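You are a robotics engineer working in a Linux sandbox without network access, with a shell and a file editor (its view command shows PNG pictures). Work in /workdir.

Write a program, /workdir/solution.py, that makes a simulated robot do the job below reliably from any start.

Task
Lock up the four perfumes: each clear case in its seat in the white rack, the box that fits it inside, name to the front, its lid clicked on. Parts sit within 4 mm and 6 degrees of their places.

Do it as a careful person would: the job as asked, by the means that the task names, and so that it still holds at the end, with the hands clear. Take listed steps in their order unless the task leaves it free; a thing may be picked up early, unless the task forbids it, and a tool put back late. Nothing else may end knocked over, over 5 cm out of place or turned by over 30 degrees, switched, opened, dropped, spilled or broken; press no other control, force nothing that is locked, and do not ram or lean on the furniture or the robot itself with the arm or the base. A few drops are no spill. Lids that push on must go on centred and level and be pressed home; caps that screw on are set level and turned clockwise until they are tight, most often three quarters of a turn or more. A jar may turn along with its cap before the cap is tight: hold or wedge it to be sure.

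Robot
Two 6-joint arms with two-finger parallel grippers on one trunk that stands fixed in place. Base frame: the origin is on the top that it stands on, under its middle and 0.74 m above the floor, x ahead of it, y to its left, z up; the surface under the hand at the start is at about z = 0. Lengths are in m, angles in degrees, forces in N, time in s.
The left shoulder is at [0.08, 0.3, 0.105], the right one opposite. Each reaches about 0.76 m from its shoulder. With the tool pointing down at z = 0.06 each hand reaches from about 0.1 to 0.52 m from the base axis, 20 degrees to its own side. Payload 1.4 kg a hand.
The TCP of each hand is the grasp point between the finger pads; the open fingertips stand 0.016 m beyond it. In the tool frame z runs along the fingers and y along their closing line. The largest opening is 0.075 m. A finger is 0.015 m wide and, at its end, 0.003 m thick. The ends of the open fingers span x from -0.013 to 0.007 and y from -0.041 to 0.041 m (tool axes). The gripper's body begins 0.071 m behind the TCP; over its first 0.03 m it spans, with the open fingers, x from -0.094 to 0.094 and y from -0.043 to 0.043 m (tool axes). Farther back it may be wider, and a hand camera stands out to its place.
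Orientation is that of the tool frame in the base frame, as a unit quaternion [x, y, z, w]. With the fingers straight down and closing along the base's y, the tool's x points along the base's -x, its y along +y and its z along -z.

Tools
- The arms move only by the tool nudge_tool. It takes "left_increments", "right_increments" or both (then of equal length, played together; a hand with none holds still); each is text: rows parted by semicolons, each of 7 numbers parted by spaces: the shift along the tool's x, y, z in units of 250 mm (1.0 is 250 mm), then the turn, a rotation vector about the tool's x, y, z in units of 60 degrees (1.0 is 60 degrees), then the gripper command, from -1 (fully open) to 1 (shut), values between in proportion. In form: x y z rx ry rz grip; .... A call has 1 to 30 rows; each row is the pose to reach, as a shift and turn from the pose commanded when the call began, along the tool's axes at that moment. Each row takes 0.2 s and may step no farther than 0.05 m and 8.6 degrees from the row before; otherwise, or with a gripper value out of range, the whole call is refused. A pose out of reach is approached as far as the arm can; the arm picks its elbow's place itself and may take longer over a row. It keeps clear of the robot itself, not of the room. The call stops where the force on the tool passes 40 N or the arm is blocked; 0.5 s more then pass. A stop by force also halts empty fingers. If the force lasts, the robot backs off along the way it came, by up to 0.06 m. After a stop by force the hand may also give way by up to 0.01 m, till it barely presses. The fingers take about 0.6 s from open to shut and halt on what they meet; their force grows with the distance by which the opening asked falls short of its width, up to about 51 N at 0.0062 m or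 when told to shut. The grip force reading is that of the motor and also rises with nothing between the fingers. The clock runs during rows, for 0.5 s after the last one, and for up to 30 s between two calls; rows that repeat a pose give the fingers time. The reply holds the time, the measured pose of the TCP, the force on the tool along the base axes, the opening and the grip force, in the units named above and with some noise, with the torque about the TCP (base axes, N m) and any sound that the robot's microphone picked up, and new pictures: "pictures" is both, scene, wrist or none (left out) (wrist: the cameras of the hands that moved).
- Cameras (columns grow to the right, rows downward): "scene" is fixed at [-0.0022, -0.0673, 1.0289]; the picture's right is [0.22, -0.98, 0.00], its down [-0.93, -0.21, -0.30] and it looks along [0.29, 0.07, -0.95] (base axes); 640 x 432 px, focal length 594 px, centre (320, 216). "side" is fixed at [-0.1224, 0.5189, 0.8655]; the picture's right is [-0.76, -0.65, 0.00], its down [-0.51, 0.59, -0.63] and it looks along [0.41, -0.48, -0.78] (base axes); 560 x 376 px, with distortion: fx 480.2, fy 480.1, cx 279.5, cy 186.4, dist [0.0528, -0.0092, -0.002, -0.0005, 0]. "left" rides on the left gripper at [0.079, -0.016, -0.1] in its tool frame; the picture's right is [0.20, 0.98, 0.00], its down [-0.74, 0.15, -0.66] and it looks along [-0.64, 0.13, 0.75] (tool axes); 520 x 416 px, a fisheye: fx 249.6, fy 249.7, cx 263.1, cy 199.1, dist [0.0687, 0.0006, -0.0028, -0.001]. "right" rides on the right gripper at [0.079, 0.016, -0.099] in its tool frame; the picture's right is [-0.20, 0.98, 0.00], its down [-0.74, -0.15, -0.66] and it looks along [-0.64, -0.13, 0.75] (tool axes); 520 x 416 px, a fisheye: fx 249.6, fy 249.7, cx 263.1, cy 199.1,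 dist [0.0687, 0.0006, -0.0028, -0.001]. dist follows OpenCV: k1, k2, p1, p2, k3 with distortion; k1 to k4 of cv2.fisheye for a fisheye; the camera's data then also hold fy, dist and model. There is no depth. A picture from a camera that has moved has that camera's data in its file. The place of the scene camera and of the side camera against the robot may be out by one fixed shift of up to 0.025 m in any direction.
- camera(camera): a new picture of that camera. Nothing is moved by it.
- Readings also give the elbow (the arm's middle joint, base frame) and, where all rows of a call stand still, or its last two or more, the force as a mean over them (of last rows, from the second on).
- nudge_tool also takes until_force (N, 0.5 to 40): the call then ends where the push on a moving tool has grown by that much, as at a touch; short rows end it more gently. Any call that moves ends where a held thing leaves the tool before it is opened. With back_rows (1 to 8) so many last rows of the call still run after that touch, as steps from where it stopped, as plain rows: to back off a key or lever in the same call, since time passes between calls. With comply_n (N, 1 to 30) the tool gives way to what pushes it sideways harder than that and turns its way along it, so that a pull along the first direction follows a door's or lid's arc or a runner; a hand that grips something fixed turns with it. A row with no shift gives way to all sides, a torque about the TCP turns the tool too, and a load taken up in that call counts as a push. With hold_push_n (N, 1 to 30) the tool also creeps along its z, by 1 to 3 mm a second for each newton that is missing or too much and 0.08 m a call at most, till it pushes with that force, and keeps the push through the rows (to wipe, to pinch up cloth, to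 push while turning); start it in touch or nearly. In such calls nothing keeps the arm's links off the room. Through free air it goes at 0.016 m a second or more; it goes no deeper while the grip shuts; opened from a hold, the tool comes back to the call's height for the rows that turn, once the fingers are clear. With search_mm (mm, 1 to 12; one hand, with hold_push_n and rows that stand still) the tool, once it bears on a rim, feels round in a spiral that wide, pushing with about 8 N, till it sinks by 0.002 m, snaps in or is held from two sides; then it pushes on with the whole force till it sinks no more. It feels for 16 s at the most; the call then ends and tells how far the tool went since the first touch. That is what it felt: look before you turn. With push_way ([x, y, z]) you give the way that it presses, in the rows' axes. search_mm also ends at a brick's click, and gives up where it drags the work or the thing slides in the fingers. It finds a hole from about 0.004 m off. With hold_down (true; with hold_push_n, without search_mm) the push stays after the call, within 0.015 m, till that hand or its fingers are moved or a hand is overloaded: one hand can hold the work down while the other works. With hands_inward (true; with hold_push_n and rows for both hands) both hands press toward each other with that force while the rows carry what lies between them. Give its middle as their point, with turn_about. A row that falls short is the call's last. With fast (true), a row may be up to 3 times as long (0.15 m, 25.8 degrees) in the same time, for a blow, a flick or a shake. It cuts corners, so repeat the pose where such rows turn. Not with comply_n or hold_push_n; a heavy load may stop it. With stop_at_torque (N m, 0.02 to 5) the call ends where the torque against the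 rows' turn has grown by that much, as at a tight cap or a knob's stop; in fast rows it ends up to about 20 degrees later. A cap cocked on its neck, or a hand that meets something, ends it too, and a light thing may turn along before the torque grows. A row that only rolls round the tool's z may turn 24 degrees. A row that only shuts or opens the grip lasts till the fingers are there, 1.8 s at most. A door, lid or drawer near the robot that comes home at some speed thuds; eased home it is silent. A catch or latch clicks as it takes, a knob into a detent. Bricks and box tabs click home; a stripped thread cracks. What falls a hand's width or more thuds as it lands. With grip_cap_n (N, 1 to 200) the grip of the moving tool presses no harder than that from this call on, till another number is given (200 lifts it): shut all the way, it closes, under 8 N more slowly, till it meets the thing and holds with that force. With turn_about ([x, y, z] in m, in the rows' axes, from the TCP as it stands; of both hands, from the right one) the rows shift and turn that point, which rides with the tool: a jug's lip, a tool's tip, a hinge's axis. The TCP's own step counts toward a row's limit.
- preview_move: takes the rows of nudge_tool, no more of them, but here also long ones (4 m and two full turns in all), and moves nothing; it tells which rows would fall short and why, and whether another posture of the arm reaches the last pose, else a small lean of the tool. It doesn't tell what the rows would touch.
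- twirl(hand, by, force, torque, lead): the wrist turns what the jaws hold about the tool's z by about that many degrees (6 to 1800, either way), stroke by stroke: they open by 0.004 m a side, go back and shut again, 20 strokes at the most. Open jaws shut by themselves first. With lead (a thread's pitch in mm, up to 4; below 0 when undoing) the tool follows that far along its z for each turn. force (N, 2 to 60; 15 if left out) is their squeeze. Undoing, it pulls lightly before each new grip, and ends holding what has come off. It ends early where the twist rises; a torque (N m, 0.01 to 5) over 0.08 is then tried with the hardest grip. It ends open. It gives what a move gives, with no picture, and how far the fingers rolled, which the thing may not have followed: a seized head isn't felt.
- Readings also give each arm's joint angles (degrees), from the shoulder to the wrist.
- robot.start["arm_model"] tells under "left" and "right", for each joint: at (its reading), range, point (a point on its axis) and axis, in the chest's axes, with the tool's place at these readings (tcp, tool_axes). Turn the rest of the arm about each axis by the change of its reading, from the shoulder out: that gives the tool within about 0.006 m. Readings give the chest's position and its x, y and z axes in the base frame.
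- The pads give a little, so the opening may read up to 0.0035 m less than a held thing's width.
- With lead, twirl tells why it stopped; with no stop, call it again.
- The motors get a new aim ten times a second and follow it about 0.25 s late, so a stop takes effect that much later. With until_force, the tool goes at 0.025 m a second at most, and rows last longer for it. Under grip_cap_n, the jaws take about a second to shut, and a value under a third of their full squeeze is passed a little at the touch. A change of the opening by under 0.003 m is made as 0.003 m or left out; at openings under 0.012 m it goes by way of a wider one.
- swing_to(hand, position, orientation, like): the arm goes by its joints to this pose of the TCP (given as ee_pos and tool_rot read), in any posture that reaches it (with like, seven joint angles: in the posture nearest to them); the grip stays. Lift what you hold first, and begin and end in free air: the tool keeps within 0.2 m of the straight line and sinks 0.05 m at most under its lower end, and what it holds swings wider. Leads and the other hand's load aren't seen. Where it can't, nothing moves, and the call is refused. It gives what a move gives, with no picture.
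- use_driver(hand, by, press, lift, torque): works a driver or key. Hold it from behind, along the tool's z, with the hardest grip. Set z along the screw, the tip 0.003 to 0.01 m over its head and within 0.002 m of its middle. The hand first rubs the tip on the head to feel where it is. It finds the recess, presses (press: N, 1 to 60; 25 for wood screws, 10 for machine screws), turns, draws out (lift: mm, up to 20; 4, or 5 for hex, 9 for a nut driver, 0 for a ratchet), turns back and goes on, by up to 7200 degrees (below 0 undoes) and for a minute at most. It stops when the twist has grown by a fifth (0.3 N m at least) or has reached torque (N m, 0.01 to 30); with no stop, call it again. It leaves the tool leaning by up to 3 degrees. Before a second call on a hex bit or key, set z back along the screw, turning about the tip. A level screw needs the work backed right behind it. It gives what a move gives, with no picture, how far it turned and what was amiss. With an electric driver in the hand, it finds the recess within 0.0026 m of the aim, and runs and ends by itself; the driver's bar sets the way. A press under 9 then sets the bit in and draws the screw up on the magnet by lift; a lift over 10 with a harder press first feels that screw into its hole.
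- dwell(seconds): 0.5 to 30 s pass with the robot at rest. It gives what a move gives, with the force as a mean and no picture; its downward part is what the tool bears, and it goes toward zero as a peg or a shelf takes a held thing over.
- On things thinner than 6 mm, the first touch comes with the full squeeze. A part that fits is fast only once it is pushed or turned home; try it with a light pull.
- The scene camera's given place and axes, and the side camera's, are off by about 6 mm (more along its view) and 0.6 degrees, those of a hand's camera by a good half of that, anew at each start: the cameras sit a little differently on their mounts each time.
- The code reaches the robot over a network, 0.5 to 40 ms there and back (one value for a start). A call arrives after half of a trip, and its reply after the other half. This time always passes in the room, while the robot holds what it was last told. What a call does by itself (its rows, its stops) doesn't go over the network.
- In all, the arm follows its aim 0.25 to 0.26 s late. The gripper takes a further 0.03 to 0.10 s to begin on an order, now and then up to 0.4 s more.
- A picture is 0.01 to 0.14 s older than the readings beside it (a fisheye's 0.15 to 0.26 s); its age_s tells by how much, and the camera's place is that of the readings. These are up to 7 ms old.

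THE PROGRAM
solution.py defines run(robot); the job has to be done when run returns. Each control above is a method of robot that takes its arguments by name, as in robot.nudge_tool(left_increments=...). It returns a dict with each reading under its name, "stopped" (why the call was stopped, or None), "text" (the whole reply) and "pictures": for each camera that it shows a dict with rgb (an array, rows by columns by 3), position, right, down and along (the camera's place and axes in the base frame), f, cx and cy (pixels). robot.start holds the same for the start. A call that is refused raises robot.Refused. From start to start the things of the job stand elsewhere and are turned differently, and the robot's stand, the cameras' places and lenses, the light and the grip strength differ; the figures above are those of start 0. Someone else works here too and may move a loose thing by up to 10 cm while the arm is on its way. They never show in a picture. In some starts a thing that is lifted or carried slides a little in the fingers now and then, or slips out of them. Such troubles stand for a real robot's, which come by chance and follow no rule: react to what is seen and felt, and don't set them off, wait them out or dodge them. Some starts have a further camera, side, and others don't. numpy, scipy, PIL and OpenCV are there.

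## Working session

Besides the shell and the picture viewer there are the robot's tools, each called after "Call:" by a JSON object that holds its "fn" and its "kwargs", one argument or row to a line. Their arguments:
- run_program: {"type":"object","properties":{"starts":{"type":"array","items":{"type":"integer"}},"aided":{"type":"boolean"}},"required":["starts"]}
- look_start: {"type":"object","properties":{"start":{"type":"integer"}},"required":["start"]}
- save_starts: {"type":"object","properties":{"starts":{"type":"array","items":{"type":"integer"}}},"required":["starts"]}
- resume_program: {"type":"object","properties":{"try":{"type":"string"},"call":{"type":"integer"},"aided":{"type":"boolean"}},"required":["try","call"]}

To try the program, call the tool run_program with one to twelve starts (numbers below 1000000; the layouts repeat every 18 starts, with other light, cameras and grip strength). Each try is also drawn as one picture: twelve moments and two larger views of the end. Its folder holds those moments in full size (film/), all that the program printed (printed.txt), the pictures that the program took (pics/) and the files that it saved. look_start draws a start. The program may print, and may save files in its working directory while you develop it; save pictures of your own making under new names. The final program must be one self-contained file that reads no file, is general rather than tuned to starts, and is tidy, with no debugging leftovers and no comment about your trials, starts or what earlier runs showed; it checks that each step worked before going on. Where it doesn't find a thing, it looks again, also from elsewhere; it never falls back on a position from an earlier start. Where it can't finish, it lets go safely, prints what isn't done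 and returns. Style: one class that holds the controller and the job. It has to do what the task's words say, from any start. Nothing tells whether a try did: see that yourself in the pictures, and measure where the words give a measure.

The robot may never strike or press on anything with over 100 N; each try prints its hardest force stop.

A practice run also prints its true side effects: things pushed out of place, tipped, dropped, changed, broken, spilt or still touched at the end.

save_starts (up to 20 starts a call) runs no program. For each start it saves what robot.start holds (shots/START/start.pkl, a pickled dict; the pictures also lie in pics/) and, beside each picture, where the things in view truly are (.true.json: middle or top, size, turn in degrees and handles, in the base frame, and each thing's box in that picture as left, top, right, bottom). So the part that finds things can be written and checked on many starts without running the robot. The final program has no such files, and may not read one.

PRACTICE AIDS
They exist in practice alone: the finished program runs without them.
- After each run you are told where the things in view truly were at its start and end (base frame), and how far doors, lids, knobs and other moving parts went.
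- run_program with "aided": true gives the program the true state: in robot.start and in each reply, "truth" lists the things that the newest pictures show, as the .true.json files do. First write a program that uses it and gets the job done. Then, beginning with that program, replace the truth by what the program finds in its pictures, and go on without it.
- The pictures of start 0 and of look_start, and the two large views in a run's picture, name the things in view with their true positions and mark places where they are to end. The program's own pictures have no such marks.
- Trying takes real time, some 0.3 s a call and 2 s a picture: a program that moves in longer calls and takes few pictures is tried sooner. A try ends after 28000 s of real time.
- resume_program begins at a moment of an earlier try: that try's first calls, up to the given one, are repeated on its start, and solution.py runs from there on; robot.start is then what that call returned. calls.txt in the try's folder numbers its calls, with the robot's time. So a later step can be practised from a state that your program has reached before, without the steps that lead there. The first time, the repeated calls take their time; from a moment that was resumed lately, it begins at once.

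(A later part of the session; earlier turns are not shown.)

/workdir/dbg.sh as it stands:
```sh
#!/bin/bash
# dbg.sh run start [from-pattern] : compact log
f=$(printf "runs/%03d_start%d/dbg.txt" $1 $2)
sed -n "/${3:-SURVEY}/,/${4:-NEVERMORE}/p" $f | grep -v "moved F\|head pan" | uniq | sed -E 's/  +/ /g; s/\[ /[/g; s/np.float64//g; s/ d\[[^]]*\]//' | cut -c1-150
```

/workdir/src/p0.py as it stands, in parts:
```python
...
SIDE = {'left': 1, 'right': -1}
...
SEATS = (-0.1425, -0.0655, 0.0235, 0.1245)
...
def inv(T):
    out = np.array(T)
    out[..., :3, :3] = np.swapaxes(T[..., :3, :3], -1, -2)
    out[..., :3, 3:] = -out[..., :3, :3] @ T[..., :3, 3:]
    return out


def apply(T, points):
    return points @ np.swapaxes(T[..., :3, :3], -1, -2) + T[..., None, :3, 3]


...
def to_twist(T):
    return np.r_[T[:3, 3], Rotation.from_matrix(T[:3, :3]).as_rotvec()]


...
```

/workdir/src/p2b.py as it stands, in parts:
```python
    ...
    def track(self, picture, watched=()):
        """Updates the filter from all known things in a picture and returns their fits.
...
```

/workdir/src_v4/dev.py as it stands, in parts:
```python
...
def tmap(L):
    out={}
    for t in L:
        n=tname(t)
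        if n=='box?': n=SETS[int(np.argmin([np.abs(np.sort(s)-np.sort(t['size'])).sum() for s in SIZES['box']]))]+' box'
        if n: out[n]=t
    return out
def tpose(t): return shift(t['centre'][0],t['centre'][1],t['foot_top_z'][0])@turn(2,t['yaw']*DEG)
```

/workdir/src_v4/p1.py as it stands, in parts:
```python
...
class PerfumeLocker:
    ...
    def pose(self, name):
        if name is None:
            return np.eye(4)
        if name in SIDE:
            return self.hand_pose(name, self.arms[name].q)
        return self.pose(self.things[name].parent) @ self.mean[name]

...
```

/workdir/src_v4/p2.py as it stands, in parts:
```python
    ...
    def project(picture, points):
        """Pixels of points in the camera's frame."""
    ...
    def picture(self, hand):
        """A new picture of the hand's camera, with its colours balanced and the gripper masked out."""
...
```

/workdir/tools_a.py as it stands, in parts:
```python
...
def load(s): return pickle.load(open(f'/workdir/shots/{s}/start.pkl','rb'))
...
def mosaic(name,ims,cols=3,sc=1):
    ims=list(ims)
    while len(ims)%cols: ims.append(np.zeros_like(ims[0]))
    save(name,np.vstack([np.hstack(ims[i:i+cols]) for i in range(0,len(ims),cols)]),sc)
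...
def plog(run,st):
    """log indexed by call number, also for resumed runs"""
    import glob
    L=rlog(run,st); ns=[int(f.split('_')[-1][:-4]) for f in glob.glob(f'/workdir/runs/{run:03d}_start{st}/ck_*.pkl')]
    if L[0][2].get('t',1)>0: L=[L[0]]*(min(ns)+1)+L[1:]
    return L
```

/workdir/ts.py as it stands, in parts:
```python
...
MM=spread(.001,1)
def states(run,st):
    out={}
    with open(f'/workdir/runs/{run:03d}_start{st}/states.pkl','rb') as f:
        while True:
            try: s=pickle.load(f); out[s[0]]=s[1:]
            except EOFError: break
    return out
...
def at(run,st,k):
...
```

```bash
cd /workdir; ./dbg.sh 23 1000 'PLAN slim lid' 'not to be found' | cut -c1-140 | awk 'NR<16 || NR>52' | head -70
```

```text
[391 949s] PLAN slim lid left w49 t15 half0 at [233.4 194.3 0. ] up1.0 
[395 960s] pic 102 l rack:98/121 slc:19/36! *sll:100/104
[397 965s] grip 48.6 f33.9 centre 0.9
[399 967s] pic 103 l rack:97/146 slc:16/36! *sll:91/56
[402 977s] pic 104 l *sll:100/57 EST[-0.3 -5.8 39.4] TRUE[-10.5 -7.8 35. ] y-1 t9/42
[403 977s] pic 105 r rack:85/232 slc:4/68! *sll:90/55 EST[0.9 -6.1 39.1] TRUE[-10.5 -7.8 35. ] y-1 t9/42
[406 985s] settle [0.8 1.7] -> [0.2 -0.5 -0.4 -0. -0. ] n 2 h 25.2
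[407 985s] pic 106 l *sll:100/39 EST[0.8 -1.3 32. ] TRUE[-9.8 -2.7 28. ] y-1 t8/42
[408 985s] pic 107 r rack:85/231 slc:5/68! *sll:57/59 EST[2.1 -2.3 31.4] TRUE[-9.8 -2.7 28. ] y-1 t8/42
[414 1004s] settle [-1.3 0.5] -> [0.5 -0.4 -0.8 0.3 0.6] n 6 h 24.0
[415 1004s] pic 108 l *sll:100/37 EST[-0.3 -0.7 30.5] TRUE[-10.8 -2.8 26. ] y0 t7/42
[416 1004s] pic 109 r rack:84/232 slc:7/68! *sll:67/56 EST[-0. -1. 30.4] TRUE[-10.8 -2.8 26. ] y0 t7/42
[418 1010s] settle [1. -0.6] -> [0.1 -0.1 -0.5 0. 0.4] n 2 h 23.9
[421 1018s] push [0 0 -8] rel [8.1 -0.1 13.6 -0.8 -1.1 1.1] clicked False
[422 1018s] pic 110 r rack:86/232 slc:26/57! *sll:86/38 EST[-7.7 -0.1 14.2] TRUE[-17. -0.2 9. ] y1 t3/42
[476 1103s] pic 134 r rack:85/230 slc:21/57! *sll:82/40 EST[-7.9 -0.3 12.8] TRUE[-15. -0. 8.] y1 t3/44
[478 1105s] pic 135 l *sll:100/30 EST[-7.8 -0.6 30.2] TRUE[-16. -1.1 25. ] y0 t5/44
[479 1105s] pic 136 r rack:85/230 slc:22/40! *sll:70/55 EST[-7.5 -0.6 29.8] TRUE[-16. -1.1 25. ] y0 t5/44
[482 1114s] settle [1.3 -2.7] -> [-0.5 -0.1 0.8 0.6 0.5] n 2 h 23.7
[483 1114s] pic 137 l *sll:100/38 EST[1.1 -3.2 30. ] TRUE[-7.8 -3.6 26. ] y0 t7/44
[484 1114s] pic 138 r rack:85/231 slc:22/40! *sll:73/60 EST[1. -3.3 29.5] TRUE[-7.8 -3.6 26. ] y0 t7/44
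[485 1117s] settle [-0.2 0.6] -> [-0.2 0. 0.6 0.5 -0.2] n 1 h 22.5
[488 1125s] push [0 0 -8] rel [7.8 0.9 12. 0.3 -1.1 0.2] clicked False
[489 1125s] pic 139 r rack:85/230 slc:27/37! *sll:83/42 EST[-7.9 -0.8 12.3] TRUE[-15. -0.8 8. ] y-1 t3/44
[490 1128s] TROUBLE slim lid Trouble('it does not go in')
[493 1138s] view 140 right [217. 43.2 214.4]
[494 1138s] pic 140 r rack:88/196 *slc:18/66! EST[-4.7 0.6 2. ] TRUE[-3.7 0.2 6. ] y1 t44/0
[495 1145s] view 141 right [392.1 -73.8 185.9]
[496 1145s] pic 141 r rack:65/52! *slc:54/62 EST[-4.4 0.7 5.4] TRUE[-3.7 0.2 6. ] y1 t44/0
[496 1145s] RECHECK slim case True False
[496 1145s] REPLAN slim lid left w49 t15 half0 at [225.6 295.3 237.7] up0.9 stand [330. 380.] up1
[499 1157s] pic 142 l rack:100/35 *sll:100/56
[502 1164s] PLAN slim case right w43 t30 half1 at [382.9 101.2 13.4] up1.0 
[506 1175s] pic 143 r rack:67/31! *slc:37/66! EST[-4.3 0.6 4.5] TRUE[-3.7 0.2 6. ] y1 t44/0
[506 1175s] TROUBLE slim case Trouble('it is not where it should be')
[506 1175s] SEARCH slim case [382.9 100.8 12.6]
[510 1188s] view 144 left [227.1 76.2 240.4]
[514 1199s] view 145 right [479.1 -96.3 220.3]
[518 1212s] view 146 left [274.4 344.8 207.3]
[521 1224s] view 147 right [178.3 -121.3 203.6]
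[525 1235s] view 148 left [343.9 202. 282.8]
[528 1243s] view 149 left [76.7 177.4 209.4]
[530 1257s] view 150 left [375.7 241.9 212.7]
[534 1271s] view 151 right [495.6 -246.3 189. ]
[537 1284s] view 152 left [375.9 194.3 283.2]
[540 1307s] view 153 right [277.3 -80.2 193.8]
[543 1315s] view 154 right [99.2 -155.5 185.1]
[545 1320s] view 155 right [331.3 4.8 205.6]
[546 1320s] TROUBLE slim case Trouble('the slim case is not to be found')
```

```bash
cd /workdir; sed -n '/^\[235 /,/^\[242 /p' runs/023_start1000/dbg.txt | cut -c1-200; python3 - <<'EOF'
from tr import *
L=plog(23,1000)
for i in range(236,242):
    n,k,r=L[i]
    if n=='nudge_tool':
        print(i,len(k['left_increments'].split(';')),k['left_increments'].split(';')[-1],r['left_ee_pos'],r['left_grip_width'],r['left_finger_force'],r['left_force'])
S=states(23,1000)
for k in (59,60,62,63):
    d=S[k][1]; print(k,to_twist(inv(d['mean']['slim box']))/MM,inv(d['mean']['slim box'])[:3,:3].round(2).tolist())
EOF
python3 t44.py 'runs/023_*'; python3 -c "
from tools_a import *
import cv2,glob
fs=sorted(glob.glob('runs/023_start1000/pics/2[2-4]*.png'));print(fs)
mosaic('m0',[cv2.imread(f)[...,::-1] for f in fs[1:7]],3,1)"
```

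```text
[235 580s]  pic 62 l rack:79/118 slc:91/57 *slb:94/88 d[ 0.1  0.1  0.1  0.1 -0.   0.1] EST[ 0.2  2.1 98.8] TRUE[ 0.1 -1.  98. ] y0 t2/0
[236 580s]  pic 63 r rack:62/135! slc:74/83 *slb:86/69 d[-0.1  0.5 -0.1  0.2  0.  -0. ] EST[ 0.2  1.9 98.7] TRUE[ 0.1 -1.  98. ] y0 t2/0
[236 580s]  settle [0.8 0.1] -> [ 0.8  0.1  0.5 -0.2  0. ] n 0 h 10.8
[237 583s]  moved F [ 1.5 -1.1 -0.2] rel [ 0.3 -0.4 76.1 -1.2  0.7  0.1]
[239 592s]  moved F [ 1.6 -2.1 -1.3] rel [-0.9 -2.  10.6 -1.   0.6  0.1]
[242 595s]  pic 64 l rack:76/218 slc:18/74! *slb:36/73! d[ 0.1 -0.1  0.8  0.1 -0.1 -0. ] EST[ 0.  0. -0.] TRUE[ 5.9  1.3 -3. ] y0 t37/37
237 13 0.038416 0.002876 0.082151 -0.028114 0.054980 0.006347 1.000000 [0.3798, 0.0951, 0.1847] 0.0493 21.5 [1.5, -1.1, -0.2]
23 1000 240 slim ask 62.3 got 61.9 f0.0 z 9 10 4 tilt 4 37 !
23 1000 334 squat ask 46.9 got 46.5 f0.0 z 8 2 0 tilt 5 0 !
23 1004 313 squat ask 46.8 got 46.7 f0.1 z 5 2 0 tilt 5 0 !
23 1007 273 broad ask 72.7 got 72.6 f0.0 z 11 4 0 tilt 4 0 !
23 1009 305 squat ask 39.8 got 39.9 f0.0 z 79 33 33 tilt 0 0 !
['runs/023_start1000/pics/227_left.png', 'runs/023_start1000/pics/232_right.png', 'runs/023_start1000/pics/236_right.png', 'runs/023_start1000/pics/246_right.png', 'runs/023_start1000/pics/249_left.png']Traceback (most recent call last):
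  File "<stdin>", line 6, in <module>
KeyError: 'left_increments'
```

View /workdir/v/m0.png

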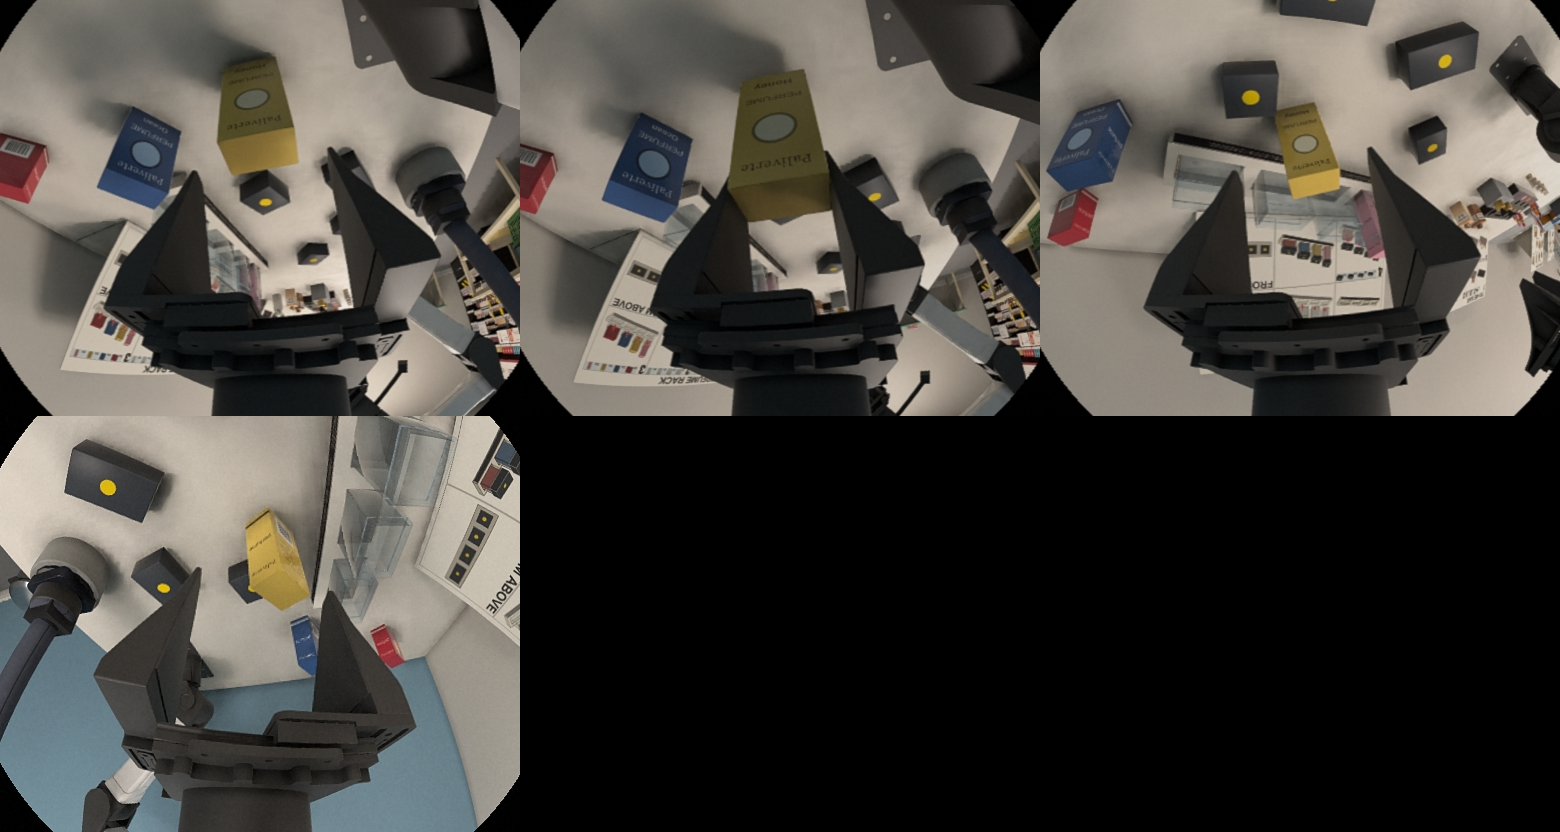

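```bash
cd /workdir; export OMP_NUM_THREADS=1 OPENBLAS_NUM_THREADS=1; cat > t50.py <<'EOF'
# fingertip places in the start pictures -> camera offset
from ts import *
import glob,json
from scipy.optimize import least_squares
ims=[]
for d in sorted(glob.glob(sys.argv[1])):
    run,st=int(d[5:8]),int(d.split('start')[1]); 
    with open(d+'/log.pkl','rb') as f: S=pickle.load(f)[2]
    out=[]
    for h in SIDE:
        R=SimpleNamespace(start=S,camera=lambda camera:S); P=PerfumeLocker(R); p=P.picture(h); cam=P.arms[h].camera
        w=S[h+'_grip_width']; tips=np.array([[0.007,s*(w/2+.0015),.016] for s in (-1,1)])
        px=P.project(p,apply(inv(cam),tips)); g=cv2.resize(p.rgb.max(2),None,fx=4,fy=4,interpolation=cv2.INTER_CUBIC); got=[]
        for (u,v) in px:
            x0,y0=int((u-22)*4),int((v-22)*4); sub=(g[y0:y0+240,x0:x0+176]<.42).astype(np.uint8)
            n,lab=cv2.connectedComponents(sub); k=np.bincount(lab[-1][lab[-1]>0]).argmax(); ys,xs=np.nonzero(lab==k); top=ys<=ys.min()+5
            got.append(((xs[top].mean()+x0+.5)/4-.5,(ys.min()+y0+.5)/4-.5))
        got=np.array(got)
        r=least_squares(lambda d:(P.project(p,apply(inv(cam),tips+d/1000))-got).ravel(),np.zeros(3))
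        out.append('%s %s r%.1f'%(h[0],r.x,np.abs(r.fun).max()))
        if len(ims)<6:
            im=cv2.resize(S['pictures'][h]['rgb'],None,fx=3,fy=3,interpolation=cv2.INTER_CUBIC)
            for a,b in zip(px,got): cv2.circle(im,tuple(((a+.5)*3).astype(int)),3,(255,0,0),1); cv2.circle(im,tuple(((b+.5)*3).astype(int)),3,(0,255,0),1)
            ims.append(im[350:750,450:1200])
    print(run,st,*out)
mosaic('m0',ims,2)
EOF
python3 t50.py 'runs/02[03]_*'
```

```text
20 101 l [ 0.3  0.8 -3.1] r0.1 r [-7.6  3.9 19.6] r1.7
20 102 l [ 0.1 -0.9 -4.4] r0.2 r [5.  3.1 2.6] r12.0
20 103 l [-3.7  0.4 -1.4] r0.4 r [ 4.5  2.1 -6.1] r0.5
20 104 l [-2.   1.1 -3.8] r0.3 r [-0.6 -0.2 -8.4] r0.2
20 105 l [-4.7  0.1  2.3] r0.3 r [-4.3 -2.6 -0.3] r0.2
20 106 l [-3.9 -0.2  1.8] r0.1 r [-11.3  -3.    5.1] r0.3
20 107 l [ 0.   1.1 -1.7] r0.2 r [ 0.8 -0.9 -8. ] r0.0
20 108 l [-3.4 -1.   1.7] r0.2 r [ 2.4 -0.3 -2.5] r0.1
20 109 l [ 1.1 -4.4 -0. ] r0.2 r [ 4.9 -0.5  5. ] r11.0
20 110 l [-0.9  0.9 -6.2] r1.0 r [-8.1 -0.4  7. ] r0.2
20 111 l [-3.7 -0.9  1.4] r0.4 r [ 3.2  3.9 -7.2] r0.2
20 112 l [-0.4 -1.8 -2.3] r0.2 r [ 1.8  1.9 -0.7] r0.2
23 1000 l [-2.6 -0.2  1.8] r0.4 r [2.6 1.1 1.1] r0.1
23 1001 l [-0.5  3.1 -5.2] r0.2 r [ 1.7  2.6 -5.5] r1.2
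23 1002 l [-8.2  3.  12.4] r0.1 r [6.1 0.2 0.2] r13.2
23 1003 l [-2.3 -1.3 -1.3] r0.2 r [-0.1  3.1 -4.7] r0.2
23 1004 l [ 0.4  1.9 -5.3] r0.3 r [ 0.6  1.5 -1.4] r0.5
23 1005 l [-2.2  2.2 -0.4] r0.3 r [  4.4  -2.8 -10.7] r0.2
23 1006 l [-0.1  2.6  0.6] r0.3 r [-3.8 -3.3 -0.7] r0.4
23 1007 l [ 2.2 -1.8 -8.3] r0.2 r [ 0.8 -1.7  0.5] r0.4
23 1008 l [ 2.  -2.3 -0.5] r0.4 r [ 2.4  2.4 -1.1] r0.3
23 1009 l [ 1.5  1.  -3.2] r0.1 r [ 8.4 -3.3 -3.3] r13.4
23 1010 l [ 2.8 -2.5 -5.9] r0.7 r [ 0.7  0.4 -3.9] r0.1
23 203 l [-1.4  0.1 -3. ] r0.3 r [-0.2  1.9 -4.2] r0.4
```

View /workdir/v/m0.png

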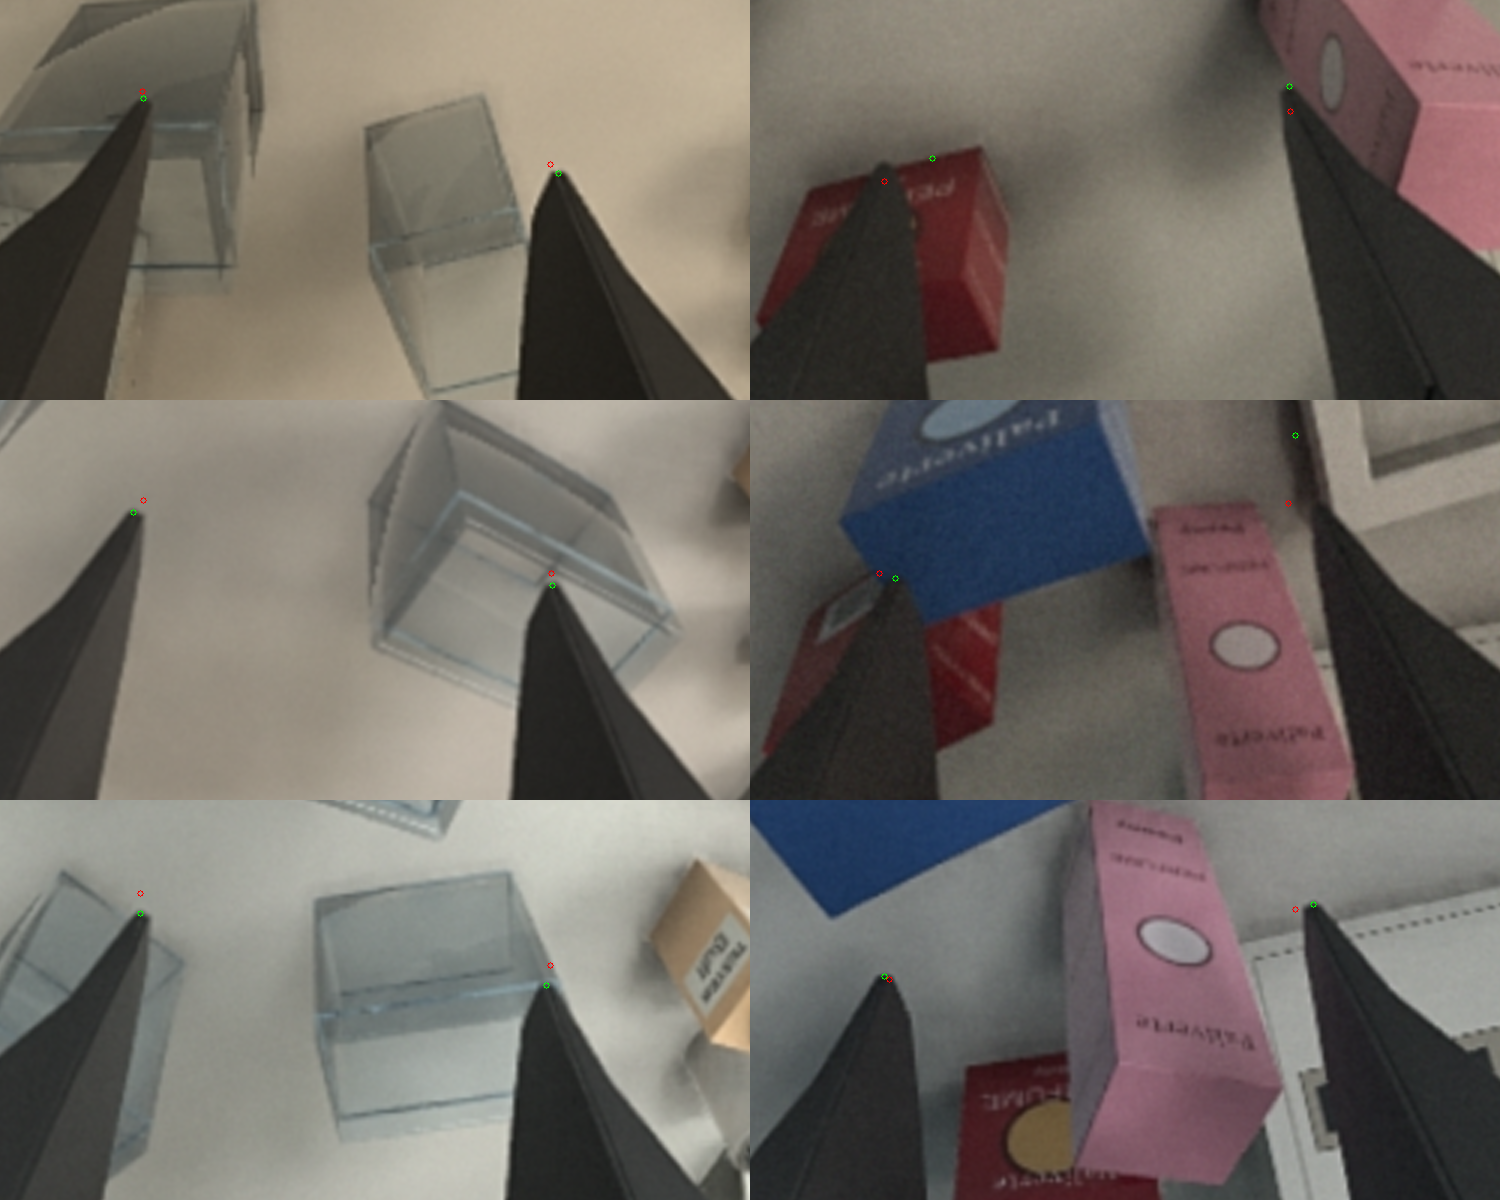

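```bash
cd /workdir; ./dbg.sh 23 1008 'PLAN squat lid' 'does not go in' | cut -c1-130 | awk 'NR<34' ; echo; ./dbg.sh 23 1007 'FOUND tall lid' 'PLAN slim lid' | cut -c1-170 | head -30
```

```text
[509 1166s] PLAN squat lid left w49 t20 half0 at [108.8 83. 0. ] up1.0 
[512 1174s] pic 140 l rack:92/104 *sql:100/118
[514 1178s] grip 48.8 f34.4 centre -1.1
[516 1180s] pic 141 l rack:84/107 sqc:80/15! *sql:100/60
[519 1192s] pic 142 l *sql:96/61 EST[-2.7 -3.7 42.1] TRUE[-7.1 -5.5 42. ] y-1 t3/0
[520 1192s] pic 143 r rack:92/225 sqc:55/49! *sql:68/58 EST[-3.6 -5.3 41.8] TRUE[-7.1 -5.5 42. ] y-1 t3/0
[522 1197s] settle [1.9 -0.4] -> [-0.1 -0.1 -0.3 0.3 -0.6] n 1 h 27.0
[523 1197s] pic 144 l *sql:95/60 EST[0.1 -0.7 32.7] TRUE[-3.9 -0.8 32. ] y-1 t4/0
[524 1197s] pic 145 r rack:93/222 sqc:46/47! *sql:88/59 EST[0.3 -1.1 32.4] TRUE[-3.9 -0.8 32. ] y-1 t4/0
[527 1206s] settle [0.1 1.1] -> [-0.2 0.6 -0.2 0.3 -0.2] n 3 h 24.7
[528 1206s] pic 146 l *sql:93/60 EST[0.4 -0.8 31.3] TRUE[-4.1 0.2 31. ] y0 t3/0
[529 1206s] pic 147 r rack:91/222 sqc:53/49! *sql:83/59 EST[0.3 -2.5 31.3] TRUE[-4.1 0.2 31. ] y0 t3/0
[531 1212s] settle [0. 2.6] -> [0.3 -0.2 -0.6 0.2 -0.5] n 2 h 25.6
[534 1220s] push [0 0 -8] rel [-0.4 0.2 14.7 -1.1 0.7 -0.5] clicked False
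[535 1220s] pic 148 r rack:92/222 sqc:62/37! *sql:85/68 EST[1. -0.6 14.1] TRUE[-4.3 1.2 14. ] y0 t1/0
[537 1222s] pic 149 l *sql:100/47 EST[1.1 -0.3 26.3] TRUE[-4.3 1.2 26. ] y0 t3/0
[538 1222s] pic 150 r rack:92/222 sqc:69/39! *sql:60/66! EST[1.2 -0.8 26.4] TRUE[-4.3 1.2 26. ] y0 t3/0
[541 1231s] settle [2. 1.4] -> [-0.3 0.2 -0.2 0.2 -0.5] n 2 h 23.6
[542 1231s] pic 151 l *sql:95/60 EST[1.3 -0.6 30.5] TRUE[-4.3 1.2 30. ] y0 t3/0
[543 1231s] pic 152 r rack:92/222 sqc:61/39! *sql:78/60 EST[1.4 -1.1 30.3] TRUE[-4.3 1.2 30. ] y0 t3/0
[547 1243s] settle [-0.9 1.2] -> [-0.1 0.2 -0.3 -0.2 -0. ] n 4 h 24.6
[548 1243s] pic 153 l *sql:95/60 EST[0.7 -0.3 31. ] TRUE[-4.5 2.2 30. ] y1 t3/0
[549 1243s] pic 154 r rack:91/222 sqc:69/39! *sql:83/59 EST[0.5 -1.3 31.1] TRUE[-4.5 2.2 30. ] y1 t3/0
[555 1261s] settle [-0. 1.4] -> [0.2 0. -0.4 -0.4 0.4] n 6 h 24.2
[558 1269s] push [0 0 -8] rel [-1.3 0.3 16.2 -1. 0.4 0.3] clicked False
[559 1269s] pic 155 r rack:90/222 sqc:72/37 *sql:89/67 EST[0.4 -0.3 16. ] TRUE[-4.7 3.2 16. ] y1 t1/0
[561 1271s] pic 156 l *sql:100/43 EST[0.5 0.4 25.7] TRUE[-4.7 3.2 25. ] y1 t2/0
[562 1271s] pic 157 r rack:90/223 sqc:55/49! *sql:73/65 EST[0.1 0.1 23.8] TRUE[-4.7 3.2 25. ] y1 t2/0
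[567 1285s] settle [-1.1 3.6] -> [-0.4 -0.3 -0.3 -0.4 0. ] n 4 h 24.6
[568 1285s] pic 158 l *sql:96/60 EST[0.2 0.8 33.5] TRUE[-4.7 3.2 33. ] y0 t3/0
[569 1285s] pic 159 r rack:89/223 sqc:53/49! *sql:88/59 EST[-0. 0.7 33.5] TRUE[-4.7 3.2 33. ] y0 t3/0
[571 1291s] settle [-1. -0.6] -> [0.2 0.3 0.3 -0.6 0.4] n 2 h 23.9
[572 1291s] pic 160 l *sql:96/60 EST[-1.1 0.1 30.5] TRUE[-5.7 3. 30. ] y1 t2/0

[334 778s] FOUND tall lid [337.1 -158.9 15.5] up-1.0 done False TRUE [0.327, -0.16, 0.015] 180
[334 778s] PLAN tall lid right w49 t175 half0 at [337.5 -158.9 30. ] up-1.0 stand [270. -290.] up-1
[337 794s] pic 87 r rack:92/57 *tal:92/75
[339 799s] grip 48.6 f32.0 centre -1.7
[341 801s] pic 88 r rack:62/56! *tal:78/32
[341 801s] REPLAN tall lid right w49 t175 half0 at [333.3 -159.3 53.8] up-1.0 stand [510. -370.] up-1
[343 812s] pic 89 r *tal:100/34
[346 819s] PLAN tall lid right w51 t-135 half0 at [510. -370. 29.] up-1.0 stand [306.2 -226. ] up0
[350 833s] pic 90 r *tal:100/77
[352 838s] grip 50.9 f31.3 centre -1.6
[354 840s] pic 91 r *tal:100/35
[354 840s] REPLAN tall lid right w51 t-135 half0 at [506.7 -378.4 56.4] up-1.0 stand [263.5 -272.9] up0
[357 853s] pic 92 r rack:85/55 *tal:100/37
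[359 857s] TROUBLE tall lid Trouble('stopped in row 1 (right hand): the force on the tool passed its limit at 40 N (the readings are from after the st
[359 857s] PLAN tall lid left w51 t-45 half0 at [263.5 -272.9 24.5] up0.0 stand [410. 220.] up1
[365 879s] pic 93 l rack:77/27 *tal:83/84
[365 879s] PLAN slim lid right w49 t30 half0 at [273.7 -37.7 0. ] up1.0 
```

```bash
cd /workdir; export OMP_NUM_THREADS=1 OPENBLAS_NUM_THREADS=1; python3 - <<'EOF'
from tr import *
L=plog(23,1007)
for i in range(355,361):
    n,k,r=L[i]
    if n=='nudge_tool' and 'right_increments' in k:
        print(i,len(k['right_increments'].split(';')),r['right_ee_pos'],r['right_tool_rot'],r['right_grip_width'],r['right_force'],[(t['centre'],t['tilt']) for nm,t in tmap(r['truth']).items() if nm=='tall lid'])
S=states(23,1007); d=S[92][1]; print(inv(d['mean']['tall lid']).round(3).tolist())
S=states(23,1008); L=plog(23,1008); TR={}
for k in range(139,160):
    if k not in S: continue
    P,p,sl=at(23,1008,k); P.track(p,sl)
    for nm,kw,r in L[:S[k][0]+1]: TR.update(tmap(r.get('truth',[])))
    out=[]
    for n in ('squat case','squat box','squat lid'):
        t=P.things[n]; e=(inv(P.pose('rack'))@P.pose(n)@[0,0,t.size[2]/2,1])[:3]-[SEATS[3],0,0]; tr=(inv(tpose(TR['rack']))@[*TR[n]['centre'],1])[:3]-[SEATS[3],0,0]
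        out.append('%s %s %s'%(n[6:],e[:2]*1000,tr[:2]*1000))
    print(k,p.hand[0],*out)
EOF
python3 ts.py 23 1008 144 145 148 155
```

```text
355 30 [0.2766, -0.2917, 0.077] [0.756, 0.565, 0.308, -0.119] 0.0505 [4.9, -3.5, -0.4] [([0.278, -0.281, 0.071], 106)]
356 8 [0.2557, -0.2706, 0.0548] [0.799, 0.465, 0.31, -0.224] 0.0505 [0.8, -2.2, -1.8] [([0.258, -0.259, 0.05], 98)]
358 12 [0.2553, -0.2745, 0.0435] [0.776, 0.436, 0.376, -0.257] 0.0505 [-10.3, -1.5, 22.1] [([0.258, -0.263, 0.043], 89)]
359 3 [0.2539, -0.273, 0.0473] [0.777, 0.43, 0.376, -0.264] 0.0635 [-2.0, 1.1, 3.2] [([0.259, -0.257, 0.025], 90)]
360 30 [0.2612, -0.3394, 0.2254] [0.064, 0.939, -0.056, 0.333] 0.0642 [1.2, -2.3, -4.3] [([0.278, -0.278, 0.025], 90)]
[[-0.01, 1.0, -0.005, 0.002], [-0.709, -0.004, 0.705, -0.002], [0.705, 0.011, 0.709, 0.004], [0.0, 0.0, 0.0, 1.0]]
139 r case [-3.7 -0.6] [0.6 0.9] box [ 2.4 -2.6] [ 2.  -0.9] lid [-108.5 -277.5] [-111.3 -277.6]
140 l case [-3.7 -0.6] [0.6 0.9] box [ 2.4 -2.6] [ 2.  -0.9] lid [-108.5 -277.4] [-111.3 -277.6]
141 l case [-3.7 -0.7] [0.6 0.9] box [ 2.5 -2.6] [ 2.  -0.9] lid [-109.8 -278.1] [-112.3 -277.8]
142 l case [-3.7 -0.7] [0.6 0.9] box [ 2.5 -2.6] [ 2.  -0.9] lid [-6.4 -4.4] [-6.5 -4.6]
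143 r case [-3.1 -0.3] [0.6 0.9] box [ 3.1 -2.3] [ 2.  -0.9] lid [-6.7 -5.6] [-6.5 -4.6]
144 l case [-3.1 -0.3] [0.6 0.9] box [ 3.1 -2.3] [ 2.  -0.9] lid [-2.9 -1. ] [-3.3  0.1]
145 r case [-3.3 -0.4] [0.6 0.9] box [ 2.9 -2.4] [ 2.  -0.9] lid [-3.  -1.5] [-3.3  0.1]
146 l case [-3.3 -0.4] [0.6 0.9] box [ 2.9 -2.4] [ 2.  -0.9] lid [-2.9 -1.2] [-3.5  1.1]
147 r case [-3.5 -0.3] [0.6 0.9] box [ 2.7 -2.3] [ 2.  -0.9] lid [-3.2 -2.8] [-3.5  1.1]
148 r case [-3.8 -0.3] [0.6 0.9] box [ 2.4 -2.3] [ 2.  -0.9] lid [-2.8 -0.9] [-3.7  2.1]
149 l case [-3.8 -0.3] [0.6 0.9] box [ 2.4 -2.3] [ 2.  -0.9] lid [-2.7 -0.7] [-3.7  2.1]
150 r case [-4.  0.] [0.6 0.9] box [ 2.2 -1.9] [ 2.  -0.9] lid [-2.7 -0.8] [-3.7  2.1]
151 l case [-4.  0.] [0.6 0.9] box [ 2.2 -1.9] [ 2.  -0.9] lid [-2.7 -0.6] [-3.7  2.1]
152 r case [-4.1  0.3] [0.6 0.9] box [ 2.1 -1.6] [ 2.  -0.9] lid [-2.7 -0.8] [-3.7  2.1]
153 l case [-4.1  0.3] [0.6 0.9] box [ 2.1 -1.6] [ 2.  -0.9] lid [-3.3  0. ] [-3.9  3.1]
154 r case [-4.2  0.4] [0.6 0.9] box [ 2.  -1.5] [ 2.  -0.9] lid [-3.7 -0.9] [-3.9  3.1]
155 r case [-3.5  0.5] [0.6 0.9] box [ 2.5 -1.5] [ 0.8 -0.1] lid [-3.1  0.1] [-4.1  4.1]
156 l case [-3.5  0.5] [0.6 0.9] box [ 2.5 -1.5] [ 0.8 -0.1] lid [-3.   0.9] [-4.1  4.1]
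157 r case [-3.6  0.5] [0.6 0.9] box [ 2.4 -1.5] [ 0.8 -0.1] lid [-3.5  0.6] [-4.1  4.1]
158 l case [-3.6  0.5] [0.6 0.9] box [ 2.4 -1.5] [ 0.8 -0.1] lid [-3.4  1.3] [-4.1  4.1]
159 r case [-3.7  0.5] [0.6 0.9] box [ 2.3 -1.5] [ 0.8 -0.1] lid [-3.7  1.1] [-4.1  4.1]
```

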